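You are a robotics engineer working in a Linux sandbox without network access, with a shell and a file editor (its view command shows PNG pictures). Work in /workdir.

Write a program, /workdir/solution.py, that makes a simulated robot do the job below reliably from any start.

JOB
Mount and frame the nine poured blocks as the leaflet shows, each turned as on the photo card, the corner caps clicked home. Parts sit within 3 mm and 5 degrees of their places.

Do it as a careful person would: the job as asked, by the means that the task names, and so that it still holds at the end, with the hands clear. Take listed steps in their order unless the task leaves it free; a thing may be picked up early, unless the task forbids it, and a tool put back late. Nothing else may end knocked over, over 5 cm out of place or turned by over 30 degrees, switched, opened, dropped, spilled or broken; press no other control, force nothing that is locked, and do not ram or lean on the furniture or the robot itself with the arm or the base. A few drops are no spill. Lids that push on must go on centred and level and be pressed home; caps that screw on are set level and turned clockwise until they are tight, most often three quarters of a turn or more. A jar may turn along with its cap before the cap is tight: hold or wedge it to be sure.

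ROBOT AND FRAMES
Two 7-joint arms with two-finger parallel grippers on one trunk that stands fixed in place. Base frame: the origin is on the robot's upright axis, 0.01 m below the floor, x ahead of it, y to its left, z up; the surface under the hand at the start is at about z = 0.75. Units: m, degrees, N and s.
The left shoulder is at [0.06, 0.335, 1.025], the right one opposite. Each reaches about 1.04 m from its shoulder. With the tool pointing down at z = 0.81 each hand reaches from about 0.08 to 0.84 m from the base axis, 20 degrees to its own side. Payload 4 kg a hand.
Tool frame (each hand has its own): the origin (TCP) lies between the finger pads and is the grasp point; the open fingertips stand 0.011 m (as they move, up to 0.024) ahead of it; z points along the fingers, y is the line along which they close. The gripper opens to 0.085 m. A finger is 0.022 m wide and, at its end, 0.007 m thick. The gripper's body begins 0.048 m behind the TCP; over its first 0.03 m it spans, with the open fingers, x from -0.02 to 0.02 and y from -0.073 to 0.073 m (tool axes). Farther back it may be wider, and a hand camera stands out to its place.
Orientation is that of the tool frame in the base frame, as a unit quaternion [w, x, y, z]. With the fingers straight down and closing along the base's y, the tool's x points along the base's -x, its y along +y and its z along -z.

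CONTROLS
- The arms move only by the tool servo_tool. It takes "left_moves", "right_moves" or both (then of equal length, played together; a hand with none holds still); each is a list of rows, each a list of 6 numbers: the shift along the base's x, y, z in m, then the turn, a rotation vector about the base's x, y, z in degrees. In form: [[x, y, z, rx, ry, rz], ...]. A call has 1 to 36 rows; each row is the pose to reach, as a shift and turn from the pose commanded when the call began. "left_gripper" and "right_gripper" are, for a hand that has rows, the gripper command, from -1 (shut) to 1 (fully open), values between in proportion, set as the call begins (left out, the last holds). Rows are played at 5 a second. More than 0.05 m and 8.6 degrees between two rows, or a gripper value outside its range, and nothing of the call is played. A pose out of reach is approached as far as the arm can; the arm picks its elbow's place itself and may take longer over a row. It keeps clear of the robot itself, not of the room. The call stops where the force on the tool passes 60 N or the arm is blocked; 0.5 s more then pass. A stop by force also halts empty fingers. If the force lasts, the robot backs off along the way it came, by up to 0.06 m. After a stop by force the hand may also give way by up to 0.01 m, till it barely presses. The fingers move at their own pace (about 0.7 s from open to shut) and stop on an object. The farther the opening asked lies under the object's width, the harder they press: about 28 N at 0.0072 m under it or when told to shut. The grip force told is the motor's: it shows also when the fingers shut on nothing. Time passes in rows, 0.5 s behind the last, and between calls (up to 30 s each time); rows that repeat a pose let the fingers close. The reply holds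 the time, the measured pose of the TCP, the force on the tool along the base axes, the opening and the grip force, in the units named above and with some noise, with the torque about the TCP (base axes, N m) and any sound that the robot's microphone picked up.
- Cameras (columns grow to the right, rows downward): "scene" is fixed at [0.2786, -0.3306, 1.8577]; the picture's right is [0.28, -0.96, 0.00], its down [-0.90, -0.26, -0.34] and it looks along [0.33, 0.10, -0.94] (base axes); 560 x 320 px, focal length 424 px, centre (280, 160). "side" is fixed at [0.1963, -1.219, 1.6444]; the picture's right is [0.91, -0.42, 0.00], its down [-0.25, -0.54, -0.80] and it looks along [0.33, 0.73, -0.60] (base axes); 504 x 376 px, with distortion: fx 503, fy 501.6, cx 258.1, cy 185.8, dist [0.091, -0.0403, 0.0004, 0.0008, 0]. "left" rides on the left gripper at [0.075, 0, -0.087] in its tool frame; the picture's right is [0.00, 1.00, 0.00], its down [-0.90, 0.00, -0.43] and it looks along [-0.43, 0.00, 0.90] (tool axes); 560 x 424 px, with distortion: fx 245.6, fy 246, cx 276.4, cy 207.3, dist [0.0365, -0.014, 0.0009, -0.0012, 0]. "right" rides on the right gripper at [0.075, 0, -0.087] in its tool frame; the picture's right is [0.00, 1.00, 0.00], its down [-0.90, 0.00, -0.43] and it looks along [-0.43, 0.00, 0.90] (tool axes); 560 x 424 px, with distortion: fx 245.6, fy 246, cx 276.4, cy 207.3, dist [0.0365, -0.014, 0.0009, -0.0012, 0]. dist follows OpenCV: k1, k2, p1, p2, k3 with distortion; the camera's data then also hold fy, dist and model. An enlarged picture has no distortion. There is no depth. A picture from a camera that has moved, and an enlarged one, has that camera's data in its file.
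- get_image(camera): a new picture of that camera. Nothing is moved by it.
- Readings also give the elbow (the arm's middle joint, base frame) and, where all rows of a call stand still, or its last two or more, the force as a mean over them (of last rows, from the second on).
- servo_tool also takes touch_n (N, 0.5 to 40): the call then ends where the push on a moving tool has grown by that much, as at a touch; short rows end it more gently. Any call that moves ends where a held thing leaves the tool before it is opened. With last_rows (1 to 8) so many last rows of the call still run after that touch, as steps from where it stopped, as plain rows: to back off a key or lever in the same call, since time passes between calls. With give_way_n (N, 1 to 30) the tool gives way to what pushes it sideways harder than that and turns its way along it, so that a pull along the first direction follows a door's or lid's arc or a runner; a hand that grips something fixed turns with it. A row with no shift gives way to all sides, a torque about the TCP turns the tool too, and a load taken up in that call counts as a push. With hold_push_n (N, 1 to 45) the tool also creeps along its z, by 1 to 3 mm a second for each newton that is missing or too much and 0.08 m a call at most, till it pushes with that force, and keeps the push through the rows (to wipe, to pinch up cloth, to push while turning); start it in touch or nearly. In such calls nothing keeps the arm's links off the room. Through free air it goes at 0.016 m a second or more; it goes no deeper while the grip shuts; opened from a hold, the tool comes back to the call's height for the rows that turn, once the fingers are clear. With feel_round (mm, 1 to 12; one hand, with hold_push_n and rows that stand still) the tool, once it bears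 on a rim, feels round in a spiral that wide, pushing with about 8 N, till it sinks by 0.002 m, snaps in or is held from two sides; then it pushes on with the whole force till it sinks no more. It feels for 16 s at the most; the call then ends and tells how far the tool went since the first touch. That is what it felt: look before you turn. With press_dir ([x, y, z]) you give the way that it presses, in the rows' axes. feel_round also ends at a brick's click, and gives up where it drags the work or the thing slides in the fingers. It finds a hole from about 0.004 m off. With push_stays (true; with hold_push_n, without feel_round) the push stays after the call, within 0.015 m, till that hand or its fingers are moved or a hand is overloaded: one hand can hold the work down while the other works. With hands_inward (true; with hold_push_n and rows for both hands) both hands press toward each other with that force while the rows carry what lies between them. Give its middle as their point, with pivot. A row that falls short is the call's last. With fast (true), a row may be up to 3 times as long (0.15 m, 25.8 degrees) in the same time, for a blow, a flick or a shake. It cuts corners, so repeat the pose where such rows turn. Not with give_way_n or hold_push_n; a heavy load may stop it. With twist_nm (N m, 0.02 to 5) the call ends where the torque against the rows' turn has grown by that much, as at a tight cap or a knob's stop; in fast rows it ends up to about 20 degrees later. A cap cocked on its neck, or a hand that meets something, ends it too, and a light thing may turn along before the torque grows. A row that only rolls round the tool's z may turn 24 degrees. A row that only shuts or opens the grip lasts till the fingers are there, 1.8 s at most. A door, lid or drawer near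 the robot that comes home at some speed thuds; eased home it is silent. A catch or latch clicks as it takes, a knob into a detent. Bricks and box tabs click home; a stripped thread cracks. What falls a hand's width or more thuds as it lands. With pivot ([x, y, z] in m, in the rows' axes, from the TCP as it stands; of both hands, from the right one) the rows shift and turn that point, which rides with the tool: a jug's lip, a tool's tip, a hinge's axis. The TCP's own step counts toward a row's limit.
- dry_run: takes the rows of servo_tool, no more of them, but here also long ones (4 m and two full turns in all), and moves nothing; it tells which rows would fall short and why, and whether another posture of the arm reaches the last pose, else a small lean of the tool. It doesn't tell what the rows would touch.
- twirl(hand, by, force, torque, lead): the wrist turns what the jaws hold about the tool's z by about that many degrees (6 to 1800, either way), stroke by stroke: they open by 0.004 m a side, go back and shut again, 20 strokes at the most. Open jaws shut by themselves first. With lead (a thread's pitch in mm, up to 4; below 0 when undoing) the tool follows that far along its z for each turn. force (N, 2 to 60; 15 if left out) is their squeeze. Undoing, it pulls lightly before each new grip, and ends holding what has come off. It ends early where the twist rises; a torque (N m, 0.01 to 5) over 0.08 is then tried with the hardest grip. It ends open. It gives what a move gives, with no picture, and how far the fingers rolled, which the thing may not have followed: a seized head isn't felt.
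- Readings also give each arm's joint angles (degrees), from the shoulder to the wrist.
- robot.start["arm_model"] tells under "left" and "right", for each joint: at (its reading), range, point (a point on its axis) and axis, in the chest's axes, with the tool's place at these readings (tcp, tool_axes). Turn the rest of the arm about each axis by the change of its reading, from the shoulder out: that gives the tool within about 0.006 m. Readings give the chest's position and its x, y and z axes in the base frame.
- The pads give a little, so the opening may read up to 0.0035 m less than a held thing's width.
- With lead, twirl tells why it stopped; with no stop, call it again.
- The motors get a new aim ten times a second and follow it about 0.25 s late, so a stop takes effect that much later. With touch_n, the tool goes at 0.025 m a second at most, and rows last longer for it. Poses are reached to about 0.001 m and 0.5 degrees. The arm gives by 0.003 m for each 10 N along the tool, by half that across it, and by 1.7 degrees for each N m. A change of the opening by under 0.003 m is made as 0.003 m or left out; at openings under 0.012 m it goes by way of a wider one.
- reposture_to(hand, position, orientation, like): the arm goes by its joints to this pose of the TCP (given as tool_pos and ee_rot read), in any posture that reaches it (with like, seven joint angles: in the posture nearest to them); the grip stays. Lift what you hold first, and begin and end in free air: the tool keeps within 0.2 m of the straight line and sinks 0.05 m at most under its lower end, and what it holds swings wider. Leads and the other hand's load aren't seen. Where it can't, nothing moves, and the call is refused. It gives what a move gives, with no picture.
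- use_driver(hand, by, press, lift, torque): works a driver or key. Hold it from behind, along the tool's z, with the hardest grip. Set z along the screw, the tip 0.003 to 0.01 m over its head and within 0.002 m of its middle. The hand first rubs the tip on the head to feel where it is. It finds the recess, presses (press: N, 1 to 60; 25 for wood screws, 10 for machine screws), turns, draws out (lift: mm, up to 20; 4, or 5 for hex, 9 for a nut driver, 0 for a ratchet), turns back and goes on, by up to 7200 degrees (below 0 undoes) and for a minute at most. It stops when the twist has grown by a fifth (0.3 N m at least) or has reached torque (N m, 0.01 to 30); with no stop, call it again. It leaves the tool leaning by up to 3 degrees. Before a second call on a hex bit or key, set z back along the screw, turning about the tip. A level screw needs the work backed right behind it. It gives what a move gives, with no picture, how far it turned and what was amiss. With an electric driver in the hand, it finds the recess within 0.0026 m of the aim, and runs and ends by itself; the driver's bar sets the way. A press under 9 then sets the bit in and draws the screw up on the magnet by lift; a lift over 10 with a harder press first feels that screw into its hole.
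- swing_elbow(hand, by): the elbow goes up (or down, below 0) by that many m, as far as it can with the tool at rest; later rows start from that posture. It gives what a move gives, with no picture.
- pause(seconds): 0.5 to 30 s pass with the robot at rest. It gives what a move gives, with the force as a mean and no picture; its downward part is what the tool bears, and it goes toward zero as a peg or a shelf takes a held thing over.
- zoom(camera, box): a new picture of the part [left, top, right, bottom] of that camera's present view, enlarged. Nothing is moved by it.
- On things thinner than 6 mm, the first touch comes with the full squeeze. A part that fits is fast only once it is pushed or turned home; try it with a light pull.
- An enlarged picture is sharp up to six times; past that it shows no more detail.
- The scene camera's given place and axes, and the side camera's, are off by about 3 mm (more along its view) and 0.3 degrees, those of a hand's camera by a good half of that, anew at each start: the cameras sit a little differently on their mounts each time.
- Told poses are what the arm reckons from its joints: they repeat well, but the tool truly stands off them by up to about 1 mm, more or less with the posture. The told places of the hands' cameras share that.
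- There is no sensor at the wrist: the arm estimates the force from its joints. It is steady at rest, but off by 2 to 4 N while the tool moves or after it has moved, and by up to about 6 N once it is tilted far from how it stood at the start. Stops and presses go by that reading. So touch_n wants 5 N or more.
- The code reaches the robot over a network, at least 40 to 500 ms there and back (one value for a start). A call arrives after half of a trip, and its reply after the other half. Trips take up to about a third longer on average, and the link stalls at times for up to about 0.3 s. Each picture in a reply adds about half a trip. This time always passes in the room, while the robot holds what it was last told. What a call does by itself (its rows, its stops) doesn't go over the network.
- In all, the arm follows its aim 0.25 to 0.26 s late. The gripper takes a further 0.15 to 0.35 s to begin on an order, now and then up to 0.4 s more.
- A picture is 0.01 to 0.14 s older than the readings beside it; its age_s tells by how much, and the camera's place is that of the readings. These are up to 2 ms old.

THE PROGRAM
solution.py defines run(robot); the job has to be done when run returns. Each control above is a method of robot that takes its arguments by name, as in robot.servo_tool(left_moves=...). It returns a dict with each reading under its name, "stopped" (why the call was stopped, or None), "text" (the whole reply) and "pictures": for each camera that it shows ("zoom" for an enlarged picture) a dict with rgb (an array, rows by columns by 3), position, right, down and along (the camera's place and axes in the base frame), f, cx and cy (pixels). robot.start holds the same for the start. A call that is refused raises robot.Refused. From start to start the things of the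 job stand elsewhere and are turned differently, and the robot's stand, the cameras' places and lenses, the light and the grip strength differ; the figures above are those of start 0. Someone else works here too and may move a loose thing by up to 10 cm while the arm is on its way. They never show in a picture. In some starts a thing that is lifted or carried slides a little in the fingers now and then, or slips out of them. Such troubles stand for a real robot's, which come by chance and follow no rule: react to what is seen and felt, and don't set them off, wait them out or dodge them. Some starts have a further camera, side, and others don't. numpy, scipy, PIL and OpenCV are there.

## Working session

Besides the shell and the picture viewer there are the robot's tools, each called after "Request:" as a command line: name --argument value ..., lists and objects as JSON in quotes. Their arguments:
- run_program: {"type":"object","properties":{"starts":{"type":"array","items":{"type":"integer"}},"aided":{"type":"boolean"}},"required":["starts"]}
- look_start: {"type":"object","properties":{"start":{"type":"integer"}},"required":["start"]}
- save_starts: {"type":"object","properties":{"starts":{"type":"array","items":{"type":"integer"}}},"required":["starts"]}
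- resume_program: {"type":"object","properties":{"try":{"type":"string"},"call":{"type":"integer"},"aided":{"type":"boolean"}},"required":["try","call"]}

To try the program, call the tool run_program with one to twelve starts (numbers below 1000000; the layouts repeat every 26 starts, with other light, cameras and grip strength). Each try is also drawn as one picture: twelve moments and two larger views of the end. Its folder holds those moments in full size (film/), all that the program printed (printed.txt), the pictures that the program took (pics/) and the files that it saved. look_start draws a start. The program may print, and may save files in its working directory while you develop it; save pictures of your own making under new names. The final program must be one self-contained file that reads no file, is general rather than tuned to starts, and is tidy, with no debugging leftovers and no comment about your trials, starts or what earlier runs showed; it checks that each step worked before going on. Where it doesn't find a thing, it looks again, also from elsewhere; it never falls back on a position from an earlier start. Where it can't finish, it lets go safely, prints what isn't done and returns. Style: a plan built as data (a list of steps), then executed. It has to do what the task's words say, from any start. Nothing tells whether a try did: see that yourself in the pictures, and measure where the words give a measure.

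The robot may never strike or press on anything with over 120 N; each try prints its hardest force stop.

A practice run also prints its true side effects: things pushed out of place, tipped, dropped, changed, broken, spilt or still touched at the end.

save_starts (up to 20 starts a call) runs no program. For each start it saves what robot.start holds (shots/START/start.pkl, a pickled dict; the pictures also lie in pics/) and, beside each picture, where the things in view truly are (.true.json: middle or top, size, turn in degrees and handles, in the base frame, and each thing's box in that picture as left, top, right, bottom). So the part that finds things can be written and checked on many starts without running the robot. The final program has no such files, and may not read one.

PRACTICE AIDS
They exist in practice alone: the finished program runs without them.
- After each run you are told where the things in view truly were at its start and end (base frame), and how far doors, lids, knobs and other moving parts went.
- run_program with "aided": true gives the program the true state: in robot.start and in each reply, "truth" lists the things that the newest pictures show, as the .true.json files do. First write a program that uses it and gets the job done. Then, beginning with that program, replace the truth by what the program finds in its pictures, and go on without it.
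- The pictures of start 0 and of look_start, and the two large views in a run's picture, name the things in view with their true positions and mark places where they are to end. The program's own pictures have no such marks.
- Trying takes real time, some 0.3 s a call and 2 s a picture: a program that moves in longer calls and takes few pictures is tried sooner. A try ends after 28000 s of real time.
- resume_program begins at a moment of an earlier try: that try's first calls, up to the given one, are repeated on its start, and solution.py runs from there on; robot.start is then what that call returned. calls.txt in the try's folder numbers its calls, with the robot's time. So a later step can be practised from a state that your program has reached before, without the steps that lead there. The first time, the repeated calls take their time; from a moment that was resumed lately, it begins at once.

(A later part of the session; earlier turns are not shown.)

```bash
cd /workdir && cat src/p2_card.py src/p2_parts.py
```

```text
# ---------------------------------------------------------------- the photo card

def spot_photo(view):
    """The corners (pixels, clockwise from top left) of the largest colourful four-sided patch."""
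    low, high = view.rgb.min(2), view.rgb.max(2)
    hue = cv2.cvtColor(view.rgb, cv2.COLOR_RGB2HSV)[..., 0]
    vivid = (high - low > 0.45 * high) & (high > 60)
    best, corners = 60, None
    for level in range(50, 200, 12):
        mask = cv2.morphologyEx(((low < level) & (view.free > 0)).astype(np.uint8), cv2.MORPH_OPEN, np.ones((3, 3)))
        for contour in cv2.findContours(mask, cv2.RETR_LIST, cv2.CHAIN_APPROX_SIMPLE)[0]:
            area = cv2.contourArea(contour)
            quad = cv2.approxPolyDP(cv2.convexHull(contour), 0.13 * np.sqrt(area), True)[:, 0]
            if area < 3000 or len(quad) != 4:
                continue
            inside, filled = np.zeros((2, *mask.shape), np.uint8)
            cv2.fillConvexPoly(inside, quad, 1)
            cv2.drawContours(filled, [contour], 0, 1, -1)
            likeness = (inside & filled).sum() / (inside | filled).sum()
            hues = np.sort(np.histogram(hue[(inside > 0) & vivid], 6, (0, 180))[0])
            score = hues[:4].sum() * likeness ** 8
            if likeness > 0.9 and score > best:
                quad = quad[np.argsort(heading(quad - quad.mean(0)))]
                best, corners = score, quad.astype(float)
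    return corners


def photo_outline(_eye):
    return np.vstack([edge(PHOTO / 2 * (n - np.cross(UP, n)), PHOTO / 2 * (n + np.cross(UP, n)), n) for n in SIDEWAYS])


def locate_photo(view):
    corners = spot_photo(view)
    if corners is None:
        return None
    model = PHOTO / 2 * np.array([[1.0, 1, 0], [1, -1, 0], [-1, -1, 0], [-1, 1, 0]])
    _, turn, place = cv2.solvePnP(model, view.normalised(corners), np.eye(3), None, flags=cv2.SOLVEPNP_IPPE)
    rough = view.pose @ from_twist(np.r_[place.ravel(), turn.ravel()])
    fit = fit_outline([view], rough, photo_outline, [0.03] * 3 + [10] * 3, (0.012, 0.006, 0.003))
    return fit.pose if fit.good() else None


def read_photo(view, photo):
    """The nine tiles, row by row from the hanger's side; None if the view doesn't show them all."""
    fit = fit_outline([view], photo, photo_outline, [0.01] * 3 + [3] * 3, (0.004, 0.002, 0.001))
    margin = grid(PHOTO / 2 + np.linspace(0.002, 0.006, 5), np.linspace(-0.025, 0.025, 50))
    photo = max((fit.pose @ frame(yaw=yaw) for yaw in (0, 90, 180, 270)),
                key=lambda pose: np.ptp(goldness(view.sample(apply(pose, margin))[0]).mean(0)))
    steps = ((np.arange(90) + 0.5) / 90 - 0.5) * TILE
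    samples = [view.sample(apply(photo, grid(steps, steps) + pocket * [1, 1, 0] * TILE_PITCH / PITCH))
               for pocket in POCKETS]
    if not fit.good(0.8) or not all(seen.all() for _, seen in samples):
        return None
    return [colours for colours, _ in samples]


# ---------------------------------------------------------------- loose parts

class Overhead:
    """A view laid flat on a level plane, with its colours told relative to the table's."""

    CELL = 0.002

    def __init__(self, view, z, centre=None, radius=0.44):
        centre = view.eye if centre is None else centre
        steps = np.arange(-radius, radius, self.CELL)
        self.points = grid(centre[0] + steps, centre[1] + steps, z)
        self.colours, self.seen = view.sample(self.points)
        self.light, self.red, self.gold = np.moveaxis(tones(self.colours) - table_tone(view), -1, 0)

    def bare(self):
        return looks_bare(self.light, self.red, self.gold) & self.seen

    def brown(self):
        tinted = (3 * self.red - 2 * self.gold > 0.08) & (self.red > -0.02) & self.seen
        return tinted * np.clip((-self.light - 0.1) / 0.3, 0, 1)

    def mean_over(self, values, inner, outer):
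        """The mean of values over a ring round each cell."""
        count = int(outer / self.CELL) + 1
        distance = np.hypot(*np.mgrid[-count:count + 1, -count:count + 1]) * self.CELL
        return smear(values, (distance >= inner) & (distance <= outer))

    def peaks(self, score, least, spacing):
        top = (score > least) & (score == ndimage.maximum_filter(score, int(2 * spacing / self.CELL) | 1))
        return sorted(zip(*np.nonzero(top)), key=lambda cell: -score[cell])


def smear(values, kernel):
    return cv2.filter2D(np.float32(values), -1, np.float32(kernel / kernel.sum()), borderType=cv2.BORDER_CONSTANT)


def tones(colours):
    """Lightness, redness and goldness on a logarithmic scale."""
    logs = np.log(colours + 8.0)
    return np.stack([logs[..., 1], logs[..., 0] - logs[..., 1], goldness(colours)], axis=-1)


def table_tone(view):
    """The commonest light, warm colour of a view."""
    values = tones(cv2.blur(view.rgb, (5, 5))[::5, ::5][view.free[::5, ::5] > 0].astype(np.float32))
    values = values[values[:, 0] > np.percentile(values[:, 0], 92) - 0.55]
    trials = values[::len(values) // 150 + 1]
    alike = (abs(values - trials[:, None]) < [0.3, 0.05, 0.08]).all(2)
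    return np.median(values[alike[np.argmax(alike.sum(1) * np.clip(trials[:, 2], 0.02, 0.2))]], axis=0)


def looks_bare(light, red, gold):
    return (light > -0.6) & (light < 0.5) & (abs(red) < 0.12) & (gold > -0.14 + 0.2 * np.maximum(light, 0)) & (gold < 0.2)


def contrasts(patches):
    """Colour patches (..., pixels, 3) as unit vectors that don't depend on light and glare."""
    centred = patches - patches.mean(-2, keepdims=True)
    return unit(centred.reshape(*patches.shape[:-2], -1)).astype(np.float32)


def tile_colours(tile, points, blur):
    """What the top of a block shows at points of its own frame."""
    pixel = SIZE["block"][0] / len(tile)
    where = (points[..., 1::-1] / pixel + len(tile) / 2 - 0.5).astype(np.float32)
    return cv2.remap(cv2.GaussianBlur(tile, (0, 0), blur / pixel), where, None, cv2.INTER_LINEAR,
                     borderMode=cv2.BORDER_REPLICATE)


def spot_blocks(overhead, tiles):
    """(likeness, tile number, pose) wherever the top of a block looks like one of the tiles."""
    rows, columns = np.mgrid[-10:11, -10:11]
    disc = np.hypot(rows, columns) <= 10.5
    offsets = np.c_[rows[disc], columns[disc], np.zeros(disc.sum())] * overhead.CELL
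    yaws = np.arange(0, 360, 6)
    turned = np.array([apply(frame(yaw=-yaw), offsets) for yaw in yaws])
    bank = np.vstack([contrasts(tile_colours(tile, turned, 0.0014)) for tile in tiles.values()])
    colours = cv2.GaussianBlur(overhead.colours, (0, 0), 0.5)
    likely = (overhead.mean_over(overhead.bare(), 0, 0.02) < 0.7) & (overhead.mean_over(overhead.seen, 0, 0.021) > 0.98)
    score, choice = np.zeros(likely.shape), np.zeros(likely.shape, int)
    cells = np.argwhere(likely)
    for chunk in np.array_split(cells, len(cells) // 2000 + 1):
        if len(chunk):
            i, j = chunk.T
            patches = colours[np.clip(i[:, None] + rows[disc], 0, len(colours) - 1),
                              np.clip(j[:, None] + columns[disc], 0, len(colours) - 1)]
            likeness = contrasts(patches) @ bank.T
            score[i, j], choice[i, j] = likeness.max(1), likeness.argmax(1)
    return [(score[cell], list(tiles)[choice[cell] // len(yaws)],
             frame(overhead.points[cell] - UP * SIZE["block"][2], yaws[choice[cell] % len(yaws)]))
            for cell in overhead.peaks(score, 0.55, 0.016)]


def match_block(view, pose, tile, slack):
    """Moves a block's pose till its top lies on its tile's pattern; gives the pose and the likeness."""
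    steps = np.linspace(-0.0205, 0.0205, 42)
    points = grid(steps, steps, SIZE["block"][2])
    start, slack = pose, np.r_[slack[:3], np.radians(slack[3:])]
    wanted, likeness = tile_colours(tile, points, 0.0004), 0.0
    for blur in (2.5, 1.0):
        seen = view.sample(apply(pose, points))[1].astype(np.float32)
        if seen.mean() < 0.5:
            return start, 0.0

        def pattern(colours):
            def smooth(width):
                return (cv2.GaussianBlur(colours * seen[..., None], (0, 0), width)
                        / (cv2.GaussianBlur(seen, (0, 0), width)[..., None] + 1e-6))
            return contrasts((smooth(blur) - smooth(9.0))[seen > 0])

        def shown(trial):
            return pattern(view.sample(apply(trial, points))[0])

        target = pattern(wanted)
        nudges = np.diag([2e-4] * 3 + [1e-2] * 3)
        for _ in range(6):
            now = shown(pose)
            jacobian = np.stack([(shown(pose @ from_twist(n)) - now) / n.sum() for n in nudges], axis=1) / 0.03
            pull = jacobian.T @ (now - target) / 0.03 + to_twist(inverse(start) @ pose) / slack ** 2
            pose = pose @ from_twist(-np.linalg.solve(jacobian.T @ jacobian + np.diag(slack ** -2.0), pull))
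        likeness = float(shown(pose) @ target)
    return pose, likeness


def spot_rails(overhead):
    """(score, pose) for each long, narrow brown bar."""
    brown = overhead.brown()
    local = grid(*[np.arange(-72, 73) * overhead.CELL] * 2)
    yaws = np.arange(-90, 90, 2.5)
    score, choice = np.full(brown.shape, -1.0), np.zeros(brown.shape)
    for yaw in yaws:
        x, y, _ = np.moveaxis(abs(apply(frame(yaw=-yaw), local)), -1, 0)
        bar = np.clip((0.14 - x) / 0.035, 0, 1) * np.clip((0.011 - y) / 0.005, 0, 1)
        value = smear(brown, bar) - smear(brown, (x < 0.12) & (abs(y - 0.018) < 0.003))
        choice[value > score] = yaw
        score = np.maximum(score, value)
    return [(score[cell], frame(overhead.points[cell] - UP * SIZE["long rail"][2] / 2, choice[cell]))
            for cell in overhead.peaks(score, 0.52, 0.014)]


def spot_caps(overhead, on_table):
    """(score, pose) for each small brass spot, with on_table only for those that the bare table surrounds."""
    gold = np.clip(overhead.gold, 0, 0.5) * overhead.seen * (overhead.red < 0.7 * overhead.gold)
    score = overhead.mean_over(gold, 0, 0.008) - 1.5 * overhead.mean_over(gold, 0.013, 0.018)
    if on_table:
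        score *= overhead.mean_over(overhead.bare(), 0.013, 0.02) > 0.55
    return [(score[cell], frame(overhead.points[cell] - UP * SIZE["cap"][2] / 2))
            for cell in overhead.peaks(score, 0.22, 0.012)]


def solids(kind):
    """A part as boxes (pose in its frame, half sizes)."""
    half = SIZE[kind] / 2
    if "rail" not in kind:
        return [(frame(UP * half), half)]
    tongue = half[2] * (0.5 if kind == "long rail" else 1.5)
    return [(frame(UP * half), half - [LAP, 0, 0]), (frame(UP * tongue), half * [1, 1, 0.5])]


def part_outline(kind, eye):
    """A part's silhouette as seen from eye (in its own frame), with the holes of a rail."""
    if kind == "cap":
        radius = SIZE[kind][0] / 2
        foot, rim = ring(np.zeros(3), radius, 48), ring(UP * CAP_RIM, radius, 48)
        wall_seen = ((eye - foot[:, :3]) * foot[:, 6:]).sum(1) > 0
        sides = [flanks(np.zeros(3), radius, 0, CAP_RIM, eye, 0.0015)] if wall_seen.sum() > 18 else []
        return np.vstack([foot[wall_seen != (eye[2] < 0)], rim[wall_seen != (eye[2] > CAP_RIM)], *sides])
    rows = []
    for pose, half in solids(kind):
        normals = [sign * axis for axis in np.eye(3) for sign in (1, -1)]
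        facing = [(eye - pose[:3, 3] - half * normal) @ normal > 0 for normal in normals]
        for (a, front), (b, back) in itertools.permutations(zip(normals, facing), 2):
            if front and not back and a @ b == 0:
                middle, along = pose[:3, 3] + half * (a + b), half * np.cross(a, b)
                spacing = 0.004 if np.linalg.norm(along) > 0.05 else 0.0015
                rows.append(edge(middle - along, middle + along, a + b, spacing, 0.0015))
    rows = np.vstack(rows)
    beside = rows[:, :3] + 0.0003 * rows[:, 6:]
    rows = [rows[~hidden(eye, 2 * beside - eye, solids(kind))]]
    if "rail" in kind:
        length, _, height = SIZE[kind]
        top = height / 2 if kind == "long rail" else height
        holes = np.vstack([ring([end * (length - LAP) / 2, 0, top], HOLE_RADIUS, 16) for end in (1, -1)])
        rows.append(holes[~hidden(eye, holes[:, :3] + 0.0003 * UP, solids(kind))])
    return np.vstack(rows)


def fit_part(views, kind, pose, slack, reaches, blockers=()):
    return fit_outline(views, pose, lambda eye: part_outline(kind, eye), slack, reaches, any_change, blockers)


def rail_ends(view, kind, pose):
    """How well each end of a rail agrees with the view."""
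    def end_outline(eye, sign):
        rows = part_outline(kind, eye)
        return rows[(sign * rows[:, 0] > SIZE[kind][0] / 2 - LAP + 0.002) & (abs(rows[:, 3]) < 0.99)]
    return [fit_outline([view], pose, lambda eye: end_outline(eye, sign), [1e-5] * 3 + [1e-3] * 3, (0.002,), any_change)
            for sign in (1, -1)]


def identify_rail(view, pose, slack):
    """(quality, kind, pose) of the rail that lies at about this pose."""
    options = []
    for kind in ("long rail", "short rail"):
        fit = fit_part([view], kind, pose, slack, (0.007, 0.004, 0.002))
        options.append((fit.share * min(end.share for end in rail_ends(view, kind, fit.pose)), kind, fit.pose))
    return max(options, key=lambda option: option[0])
```

```bash
cd /workdir && cat src/p3_rig.py src/p4_plan.py
```

```text
# ---------------------------------------------------------------- the arms

class Rig:
    """The robot's controls in terms of absolute poses."""

    def __init__(self, robot):
        self.robot = robot
        self.reply = robot.start
        self.correction = {hand: np.eye(4) for hand in HANDS}
        self.lens = {hand: robot.start["pictures"].get(hand) or robot.get_image(camera=hand)["pictures"][hand]
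                     for hand in HANDS}

    def pose(self, hand):
        w, x, y, z = self.reply[hand + "_ee_rot"]
        return frame(self.reply[hand + "_tool_pos"], rotation=Rotation.from_quat([x, y, z, w]).as_matrix())

    def opening(self, hand):
        return float(np.clip(self.reply[hand + "_width"], 0, FULL_OPENING))

    def force(self, hand):
        return np.array(self.reply[hand + "_wrist_force"], float)

    def play(self, hand, rows, opening=None, **options):
        """Plays rows; tells why they were stopped, if they were."""
        if opening is not None:
            options[hand + "_gripper"] = float(np.clip(2 * opening / FULL_OPENING - 1, -1, 1))
        options[hand + "_moves"] = np.asarray(rows, float).tolist()
        self.reply = self.robot.servo_tool(**options)
        return self.reply["stopped"]

    def rest(self, hand, rows=3, opening=None, **options):
        return self.play(hand, np.zeros((rows, 6)), opening, **options)

    def move(self, hand, *poses, opening=None, step=0.04, rest=0, **options):
        """Goes through the poses, never turning the wrist across the end of its range."""
        path, here = [], tool_numbers(hand, self.pose(hand))
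        for pose in poses:
            there = tool_numbers(hand, pose)
            change = there - here
            count = int(max(np.linalg.norm(change[:3]) / step, abs(change[3:]).sum() / 8)) + 1
            path += [here + change * (k + 1) / count for k in range(count)]
            here = there
        path = [tool_pose(numbers[:3], *numbers[3:]) for numbers in path + [here] * rest]
        origin = self.pose(hand)
        while path:
            rows = [np.r_[pose[:3, 3] - origin[:3, 3], np.degrees(to_twist(pose @ inverse(origin))[3:])]
                    for pose in path[:36]]
            stopped = self.play(hand, rows, opening, **options)
            if stopped:
                return stopped
            origin, path = path[len(rows) - 1], path[36:]
        return None

    def unfold(self, hand):
        """Brings the arm into its working posture: elbow up, the wrist in the middle of its range."""
        for x, y, z in ((0.46, 0.38, 1.05), (0.46, 0.3, 1.1), (0.4, 0.45, 1.12), (0.52, 0.25, 1.05)):
            position = [x, y * SIDE[hand], z]
            try:
                self.reply = self.robot.reposture_to(hand=hand, position=position, orientation=[0, 1, 0, 0],
                                                     like=[0, 15, 0, 90, 0, 75, 0])
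                if not self.reply["stopped"]:
                    return
            except self.robot.Refused:
                shift = np.array(position) - self.pose(hand)[:3, 3]
                self.play(hand, np.linspace(0, 1, 21)[1:, None] * np.r_[shift, 0, 0, 0])
        raise Trouble(f"the {hand} arm can't take its working posture")

    def view(self, hand, points=None):
        """A picture of the hand's camera, enlarged round the points if any are given."""
        tool = self.pose(hand)
        whole = dict(self.lens[hand])
        camera = tool @ CAMERA_MOUNT
        whole.update(position=camera[:3, 3], right=camera[:3, 0], down=camera[:3, 1], along=camera[:3, 2])
        size, part = np.array(whole["rgb"].shape[1::-1], float), 1.0
        if points is not None:
            pixels = np.clip(View(whole, tool, 0.0, self.correction[hand]).project(points), 0, size)
            part = max(((np.ptp(pixels, axis=0) + 12) / size).max(), 0.2)
        if part > 0.85:
            picture = self.robot.get_image(camera=hand)["pictures"][hand]
        else:
            half = part * size / 2
            middle = np.clip((pixels.min(0) + pixels.max(0)) / 2, half, size - half)
            box = [int(round(value)) for value in np.r_[middle - half, middle + half]]
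            picture = self.robot.zoom(camera=hand, box=box)["pictures"]["zoom"]
        return View(picture, tool, self.opening(hand), self.correction[hand])


def camera_pose(hand, point, yaw, lean, distance, ahead=12.0):
    """A tool pose whose camera sees point clear of the fingers, drawn in till it is within reach."""
    turn = tool_pose([0, 0, 0], yaw, lean)
    camera = turn @ CAMERA_MOUNT
    sight = camera[:3, :3] @ [0, -np.sin(np.radians(ahead)), np.cos(np.radians(ahead))]
    return within_reach(hand, shifted(turn, point - distance * sight - camera[:3, 3]))


def within_reach(hand, pose):
    arm = wrist_of(pose) - SHOULDER[hand]
    level = np.linalg.norm(arm[:2])
    wanted = np.clip(level, 0.28, np.sqrt((REACH - 0.005) ** 2 - arm[2] ** 2))
    return shifted(pose, np.r_[arm[:2] * (wanted / level - 1), 0])


# ---------------------------------------------------------------- room to move

@dataclass(eq=False)
class Part:
    kind: str
    pose: np.ndarray
    tile: int = None
    quality: float = 0.0
    seat: np.ndarray = None     # its pose on the board, once it is mounted

    def corners(self, margin=0.0, pose=None):
        half = SIZE[self.kind] / 2
        return apply(self.pose if pose is None else pose, CORNERS * (half + margin) + UP * half)

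    def boxes(self, margin=0.0):
        return [(self.pose @ pose, half + margin) for pose, half in solids(self.kind)]


def underside(size, margin=0.0, spacing=0.005):
    xs, ys = (np.linspace(-half, half, int(2 * half / spacing) + 2) for half in size[:2] / 2 + margin)
    return grid(xs, ys).reshape(-1, 3)


def hand_points(opening):
    """Points all over the outside of the gripper, its camera and the wrist, in the tool frame."""
    def slab(xs, ys, zs):
        return np.array(list(itertools.product(xs, ys, zs)))
    y, z = opening / 2, fingertip(opening)
    half = [slab(np.linspace(-0.011, 0.011, 5), (y, y + 0.007 + 0.2 * back), [z - back])
            for back in (0, 0.005, 0.01, 0.016, 0.024, 0.034)]
    half += [slab((-0.0135, 0, 0.0135), (y, y + 0.012, y + 0.025), [z - 0.04]),
             slab((-0.02, 0.02), (y, y + 0.018, y + 0.035), [z - 0.05]),
             slab((-0.02, 0.02), (0.03, 0.073), (-0.065, -0.1)),
             slab((-0.045, 0.045), (0, 0.04), (-0.08, -0.14, -0.22)),
             slab((0.06, 0.1), (0, 0.025), (-0.08, -0.12))]
    return np.vstack(half + [points * [1, -1, 1] for points in half])


class Terrain:
    """Heights above the table, on a grid."""

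    CELL, ORIGIN, SHAPE = 0.001, np.array([0.1, -0.95]), (1150, 1900)

    def __init__(self, heights):
        self.heights = heights

    @classmethod
    def from_views(cls, views, table, loose, back):
        """What is neither bare table nor within a loose outline; at the back it rises like a leaning card."""
        coarse = 4
        points = grid(*(cls.ORIGIN[k] + np.arange(coarse / 2, cls.SHAPE[k], coarse) * cls.CELL for k in (0, 1)), table)
        bare = np.zeros(points.shape[:2], np.uint8)
        for view in views:
            colours, seen = view.sample(points)
            bare |= ndimage.binary_opening(seen & looks_bare(*np.moveaxis(tones(colours) - table_tone(view), -1, 0)))
        for corners in loose:
            cv2.fillConvexPoly(bare, cv2.convexHull(cls.cells(corners)[:, ::-1] // coarse), 1)
        labels, _ = ndimage.label(bare)
        taken = ndimage.binary_opening(labels != np.bincount(labels[labels > 0]).argmax(), np.ones((6, 6)))
        labels, _ = ndimage.label(taken & (points[..., 0] > back))
        standing = np.isin(labels, labels[-1][labels[-1] > 0])
        depth = np.zeros(bare.shape, np.float32)
        for row in range(1, len(depth)):
            depth[row] = (depth[row - 1] + coarse * cls.CELL) * standing[row]
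        heights = np.maximum(0.03 * taken, ndimage.maximum_filter(np.minimum(2 * depth + 0.02 * standing, 0.32), 5))
        return cls(cv2.resize(np.float32(heights), cls.SHAPE[::-1], interpolation=cv2.INTER_NEAREST))

    @classmethod
    def cells(cls, points):
        return np.clip(np.round((points[..., :2] - cls.ORIGIN) / cls.CELL), 0, np.array(cls.SHAPE) - 1).astype(np.int32)

    def with_boxes(self, boxes, table):
        heights = np.zeros_like(self.heights)
        for corners in sorted((apply(pose, CORNERS * half) for pose, half in boxes), key=lambda c: c[:, 2].max()):
            cv2.fillConvexPoly(heights, cv2.convexHull(self.cells(corners)[:, ::-1]), corners[:, 2].max() - table)
        return Terrain(np.maximum(heights, self.heights))

    def widened(self, margin):
        width = 2 * round(margin / self.CELL) + 1
        shape = cv2.MORPH_ELLIPSE if width < 20 else cv2.MORPH_RECT
        return Terrain(cv2.dilate(self.heights, cv2.getStructuringElement(shape, (width, width))))

    def under(self, points):
        cells = self.cells(points)
        return self.heights[cells[..., 0], cells[..., 1]]

    def clearance(self, poses, points, table):
        """For each pose, the least height of its points over whatever stands on the table."""
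        world = points @ np.swapaxes(poses[..., :3, :3], -1, -2) + poses[..., None, :3, 3]
        below = self.under(world)
        return np.where(below > 0, world[..., 2] - table - below, 1.0).min(-1)


# ---------------------------------------------------------------- grasps

LEANS = range(0, 50, 5)
TURNS = {"block": 90, "long rail": 180, "short rail": 180, "cap": 15}
FINGER_GAP = {"block": 0.0055, "long rail": 0.0025, "short rail": 0.0025, "cap": 0.002}


def finger_pose(point, yaw, lean, opening):
    """The tool pose that puts the middle of the fingertips' lowest edge at point."""
    turn = tool_pose([0, 0, 0], yaw, lean)
    return shifted(turn, point - apply(turn, [-0.011 if lean >= 0 else 0.011, 0, fingertip(opening)]))


def grasp_pose(kind, turn, lean):
    """The tool's pose in the part's frame, with the pads' patch of contact centred on the part."""
    length, width, height = SIZE[kind]
    pose = finger_pose(UP * FINGER_GAP[kind], 0, lean, width)
    pad = apply(pose, grid(np.linspace(-0.011, 0.011, 23), fingertip(width) - np.linspace(0, 0.03, 31))[..., [0, 2, 1]])
    along = -pad[pad[..., 2] < (CAP_RIM if kind == "cap" else height), 0].mean()
    if "rail" in kind:      # forward of its middle, so that the camera sees the hole at its end
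        camera = pose @ CAMERA_MOUNT
        limit = camera[:3, :3] @ [0, -0.75, 1]
        along = max(along, length / 2 - camera[0, 3] + (camera[2, 3] - height) * limit[0] / limit[2] - 0.004)
    return frame(yaw=turn) @ shifted(pose, [along, 0, 0])


GRASPS = {kind: np.array([grasp_pose(kind, turn, lean) for turn in range(0, 360, step) for lean in LEANS])
          for kind, step in TURNS.items()}


def strain(hand, poses, spare=0.002):
    """How awkward tool poses are for an arm; infinite where they are out of its reach."""
    lean = np.degrees(np.arccos(np.clip(-poses[..., 2, 2], -1, 1)))
    twist = abs(wrap(yaw_of(poses) - bearing(hand, wrist_of(poses))))
    cost = (lean / 35) ** 2 + (twist / 140) ** 4 + (np.maximum(stretch(hand, poses) - 0.67, 0) / 0.05) ** 2
    return np.where(reachable(hand, poses, spare), cost, np.inf)


def strains(kind, poses, spare=0.002):
    """The strain of each grasp on a part at each of the poses: (poses, hands, grasps)."""
    tools = np.asarray(poses)[:, None] @ GRASPS[kind]
    return np.stack([strain(hand, tools, spare) for hand in HANDS], axis=1)


def seatings(kind, seat):
    """The poses on the board that count as this seat."""
    return [seat @ frame(yaw=turn) for turn in range(0, 360, 360 if kind == "block" else TURNS[kind])]


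@dataclass
class Transfer:
    hand: str
    grasp: np.ndarray
    opening: float
    seat: np.ndarray = None     # where it goes on the board, or else
    stop: np.ndarray = None     # where it is set down to be taken anew
```

```bash
cd /workdir && cat src/p5_bench.py
```

```text
# ---------------------------------------------------------------- what is where

LYING = [0.008, 0.008, 0.0006, 0.2, 0.2, 10]
TUMBLED = [0.008, 0.008, 0.012, 12, 12, 10]


class Bench:
    """Knows the things on the table, looks for them, and moves the hands about above them."""

    def __init__(self, robot):
        self.rig = Rig(robot)
        self.table = NOMINAL_TABLE
        self.level = dict.fromkeys(HANDS, NOMINAL_TABLE)    # the table's height as each arm reckons it
        self.board = self.photo = self.tiles = None
        self.parts = []
        self.fixtures = Terrain(np.zeros(Terrain.SHAPE, np.float32))
        self.hand = HANDS[0]                                # the hand at work; the other one is parked
        self.held = self.in_hand = None

    # -- state

    def tool(self):
        return self.rig.pose(self.hand)

    def set_board(self, pose):
        self.board = frame(pose[:3, 3], yaw_of(pose))
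        for part in self.parts:
            if part.seat is not None:
                part.pose = self.board @ part.seat

    def loose(self, kind=None, tile=None):
        return [part for part in self.parts
                if part.seat is None and part is not self.held and kind in (None, part.kind) and tile in (None, part.tile)]

    def empty_pockets(self):
        return sorted(set(range(9)) - {part.tile for part in self.parts if part.seat is not None})

    def blockers(self, but=None):
        if self.held is not None:
            self.held.pose = self.tool() @ self.in_hand
        return [box for part in self.parts if part is not but for box in part.boxes(0.0012)]

    def terrain(self, but=None):
        boxes = [box for part in self.parts if part not in (but, self.held) for box in part.boxes()]
        if self.board is not None:
            boxes.append((self.board @ frame(UP * BOARD / 2), BOARD / 2))
            boxes.append((self.board @ frame([BOARD[0] / 2 + 0.01, 0, 0.004]), np.array([0.014, 0.016, 0.004])))
            boxes += [(self.board @ frame(pin + UP * PIN_TOP / 2), np.array([PIN_RADIUS, PIN_RADIUS, PIN_TOP / 2]))
                      for pin in PINS]
        return self.fixtures.with_boxes(boxes, self.table)

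    # -- getting about

    def travel(self, goal, opening=None):
        """Up, across and down to goal, high enough for the hand and its load to clear everything."""
        hand, start = self.hand, self.tool()
        points = hand_points(max(self.rig.opening(hand), opening or 0))
        if self.held is not None:
            points = np.vstack([points, apply(self.in_hand, underside(SIZE[self.held.kind]))])
        terrain = self.terrain().widened(0.008)
        lowest = self.table + 0.012 + max(pose[2, 3] - apply(pose, points)[:, 2].min() for pose in (start, goal))
        ways = sorted(itertools.product(np.arange(0, 0.36, 0.006), (0, 0.06, 0.12, 0.2)), key=lambda w: w[0] + 0.7 * w[1])
        for rise, back in ways:
            ends = [at_height(pose, max(pose[2, 3], lowest + rise)) for pose in (start, goal)]
            way = [ends[0]] + [within_reach(hand, shifted(pose, [-back, 0, 0])) for pose in ends if back] + [ends[1]]
            numbers = [tool_numbers(hand, pose) for pose in way]
            steps = np.vstack([np.linspace(a, b, 50) for a, b in zip(numbers, numbers[1:])])
            if terrain.clearance(np.array([tool_pose(s[:3], *s[3:]) for s in steps]), points, self.table).min() > 0.009:
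                break
        else:
            raise Trouble("there is no free way for the hand")
        stopped = way[0][2, 3] - start[2, 3] > 0.002 and self.rig.move(hand, way[0], step=0.015)
        stopped = stopped or self.rig.move(hand, *way[1:], way[-1], goal, opening=opening, rest=3,
                                           step=0.04 if self.held is None else 0.025)
        self.check_grip()
        if stopped:
            raise Trouble(f"the arm was stopped on its way: {stopped}")

    def check_grip(self):
        if self.held is not None and self.rig.opening(self.hand) < SIZE[self.held.kind][1] - 0.006:
            self.held.pose = self.tool() @ self.in_hand
            self.held.quality, self.held = 0.0, None
            raise Trouble("it slipped out of the fingers")

    def park(self):
        self.travel(tool_pose([0.33, 0.56 * SIDE[self.hand], 1.06], 20 * SIDE[self.hand]))

    def use(self, hand):
        if hand != self.hand:
            self.park()
            self.hand = hand

    def nearer_hand(self, point):
        """The hand at work, unless the other one is much better placed for point."""
        return min(HANDS, key=lambda hand: max(np.linalg.norm((point - SHOULDER[hand])[:2]), 0.78) - 0.02 * (hand == self.hand))

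    def look_at(self, point, distance, turn=0.0, lean=25.0, opening=0.0):
        """Takes the camera to where it sees point, staying clear of whatever stands on the table."""
        pose = camera_pose(self.hand, point, bearing(self.hand, point) + turn, lean, distance)
        terrain = self.terrain().widened(0.02)
        for _ in range(20):
            if terrain.clearance(pose, hand_points(FULL_OPENING), self.table) > 0.03:
                break
            pose = within_reach(self.hand, shifted(pose, [-0.02, 0, 0.005]))
        self.travel(pose, opening if self.held is None else None)

    # -- the board and the card

    def fit_board(self, views, pose, slack, reaches):
        empty = self.empty_pockets()
        return fit_outline(views, pose, lambda eye: board_outline(eye, empty), slack, reaches, blockers=self.blockers())

    def find_board(self):
        """Finds the board from high up, then from straight above, and tells its hanger's side."""
        places = [np.array([x, y, self.table]) for x, y in ((0.62, -0.08), (0.62, 0.15), (0.5, -0.3), (0.45, 0.0))]
        for place in ([] if self.board is None else [self.board[:3, 3]]) + places:
            self.look_at(place, 0.43, -bearing(self.hand, place) / 2)
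            score, rough = spot_board(self.rig.view(self.hand), self.table, self.empty_pockets())
            if score < 0.3:
                continue
            self.look_at(rough[:3, 3], 0.38, -bearing(self.hand, rough[:3, 3]) - 80 * SIDE[self.hand], 20)
            view, options = self.rig.view(self.hand), []
            rough = spot_board(view, self.table, self.empty_pockets())[1]
            for turn in (0, 90, 180, 270):
                self.set_board(rough @ frame(yaw=turn))
                fit = self.fit_board([view], self.board, [0.01, 0.01, 0.015, 0.2, 0.2, 3], (0.008, 0.006, 0.004, 0.002))
                hanger = hanger_evidence(view, fit.pose) or 0.0
                if fit.good(0.6, 60) and hanger > 0.1:
                    options.append((fit.share + hanger, turn, fit.pose))
            if options:
                return self.set_board(max(options)[2])
        raise Trouble("the backing board isn't to be seen")

    def find_card(self):
        """Reads the photo card's tiles."""
        for hand, y, turn in (("right", -0.3, 0), ("right", -0.45, 0), ("right", -0.15, -15), ("right", 0, 0),
                              ("left", 0.15, 0), ("left", 0.4, 0)):
            self.use(hand)
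            self.travel(tool_pose([0.6, self.board[1, 3] + y, 1.12], turn, 48), FULL_OPENING)
            self.photo = locate_photo(self.rig.view(hand))
            if self.photo is not None:
                self.tiles = read_photo(self.rig.view(hand, apply(self.photo, CORNERS * [0.14, 0.14, 0])), self.photo)
                if self.tiles is not None:
                    return
        raise Trouble("the photo card isn't to be seen")

    def calibrate_hand(self, hand):
        """Feels the board's height and learns from several views of it how the hand's camera sits."""
        self.use(hand)
        spots = apply(self.board, [[x, y, BOARD[2]] for x in (-0.106, 0.106) for y in (-0.04, 0.04)])
        poses = np.array([finger_pose(spot, yaw_of(self.board) + turn, lean, 0.0)
                          for spot in spots for turn in (90, -90) for lean in LEANS])
        pose = poses[strain(hand, poses).argmin()]
        self.travel(shifted(pose, UP * 0.03), 0.0)
        self.rig.move(hand, shifted(pose, UP * 0.012), step=0.005, touch_n=8)
        if not self.rig.move(hand, shifted(pose, -UP * 0.012), step=0.001, touch_n=6):
            raise Trouble("the board can't be felt")
        self.rig.rest(hand)
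        tips = apply(self.tool(), [[x, 0, fingertip(0.0)] for x in (-0.011, 0.011)])
        board = at_height(self.board, tips[:, 2].min() - BOARD[2])
        if abs(board[2, 3] - self.board[2, 3]) > 0.01:
            raise Trouble("the board isn't as high as it looks")
        views, fits = [], []
        for turn, lean, distance in ((0, 10, 0.19), (-75, 20, 0.22), (0, 42, 0.22), (0, 22, 0.32), (75, 20, 0.22)):
            self.look_at(board[:3, 3], distance, turn, lean)
            view = self.rig.view(hand)
            fit = self.fit_board([view], board, [0.01] * 3 + [2] * 3, (0.007, 0.004, 0.002, 0.001))
            if fit.good(0.7, 100):
                views.append(view)
                fits.append(fit)
        if len(views) < 4:
            raise Trouble("the board isn't where it was")
        self.rig.correction[hand], board = calibrate(views, fits, board)
        for view in views:
            view.correct(self.rig.correction[hand])
            if apart(self.fit_board([view], board, LYING, (0.007, 0.002)).pose, board) > 0.0012:
                raise Trouble("the views of the board don't agree")
        self.table = self.level[hand] = board[2, 3]
        self.set_board(board)

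    # -- the loose parts

    def recognise(self, view, kinds, near=None):
        """The loose parts of these kinds that a view shows lying flat on the table."""
        area = {} if near is None else {"centre": near, "radius": 0.26}
        table, found = self.level[self.hand], []
        if "block" in kinds:
            tiles = {number: self.tiles[number] for number in self.empty_pockets()}
            for _, tile, pose in spot_blocks(Overhead(view, table + SIZE["block"][2], **area), tiles)[:30] if tiles else []:
                pose, likeness = match_block(view, pose, tiles[tile], LYING)
                if likeness > 0.8 and fit_part([view], "block", pose, LYING, (0.002,)).share > 0.45:
                    found.append(Part("block", pose, tile, likeness))
        overhead = Overhead(view, table + 0.0065, **area)
        if any("rail" in kind for kind in kinds):
            for _, pose in spot_rails(overhead)[:12]:
                quality, kind, pose = identify_rail(view, at_height(pose, table), LYING)
                if quality > 0.6:
                    found.append(Part(kind, pose, None, quality))
        if "cap" in kinds:
            for score, pose in spot_caps(overhead, True)[:12]:
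                fit = fit_part([view], "cap", at_height(pose, table), LYING, (0.004, 0.002))
                if score > 0.3 and fit.good(0.7):
                    found.append(Part("cap", fit.pose, None, min(2 * score, 0.8) * fit.share))
        card = [(self.photo, np.array([0.17, 0.14, 0.002]))]
        return [part for part in found if not self.over_board(part.pose)
                and not hidden(view.eye, part.pose[None, :3, 3], card)[0]]

    def over_board(self, pose, margin=0.0):
        return (abs(apply(inverse(self.board), pose[:3, 3])[:2]) < BOARD[:2] / 2 + margin).all()

    def take_stock(self, sightings):
        """Updates the list of loose parts; fresh sightings go before what was known."""
        known = self.loose()
        kept = [part for part in self.parts if part not in known]
        fresh = []
        for part in sorted(sightings, key=lambda part: -part.quality) + sorted(known, key=lambda part: -part.quality):
            alike = [other for other in kept + fresh if (other.kind, other.tile) == (part.kind, part.tile)]
            crowded = any((abs(apply(inverse(other.pose), part.pose[:3, 3])[:2]) < SIZE[other.kind][:2] / 2 + 0.005).all()
                          for other in fresh)
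            if len(alike) < {"block": 1, "cap": 4}.get(part.kind, 2) and not crowded:
                fresh.append(part)
        self.parts = kept + fresh

    def survey(self, shift=0.0):
        """Looks over the whole table with both hands."""
        views, sightings = [], []
        for hand in sorted(HANDS, key=lambda hand: hand != self.hand):
            self.use(hand)
            for x, y, lean in ((0.62, 0.43, 32), (0.62, 0.13, 32), (0.45, 0.13, 22), (0.45, 0.43, 22)):
                self.travel(within_reach(hand, tool_pose([x - shift, (y - shift) * SIDE[hand], 1.03], 0, lean)), 0.0)
                views.append(self.rig.view(hand))
                sightings += self.recognise(views[-1], SIZE)
        for part in self.loose():
            part.quality = 0.0
        self.take_stock(sightings)
        outlines = [part.corners(0.012) for part in self.parts] + [apply(self.board, CORNERS * (BOARD / 2 + 0.02))]
        self.fixtures = Terrain.from_views(views, self.table, outlines, apply(self.photo, [-PHOTO / 2, 0, 0])[0] - 0.12)

    def measure(self, view, part, pose, slack):
        """A close fit of a part that is expected at about this pose."""
        reaches = (0.005, 0.003, 0.0015, 0.0008)
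        if part.kind == "block":
            pose, likeness = match_block(view, pose, self.tiles[part.tile], slack)
            if likeness < 0.75:
                return Fit(pose)
            reaches = reaches[2:]
        return fit_part([view], part.kind, pose, slack, reaches, self.blockers(part))

    def seek(self, kind, tile):
        """Looks round the place where a missing part was last, and then all over the table."""
        def have():
            return any(part.quality for part in self.loose(kind, tile))

        for lost in self.loose(kind, tile):
            point = at_height(lost.pose, self.table)[:3, 3]
            self.use(self.nearer_hand(point))
            for distance, turn in ((0.33, 0), (0.28, 60), (0.4, -40)):
                self.look_at(point, distance, turn)
                self.take_stock(self.recognise(self.rig.view(self.hand), SIZE, point))
                if have():
                    return
        for shift in (0.05, -0.05, 0.1):
            self.survey(shift)
            if have():
                return
        raise Trouble("it isn't to be seen")
```

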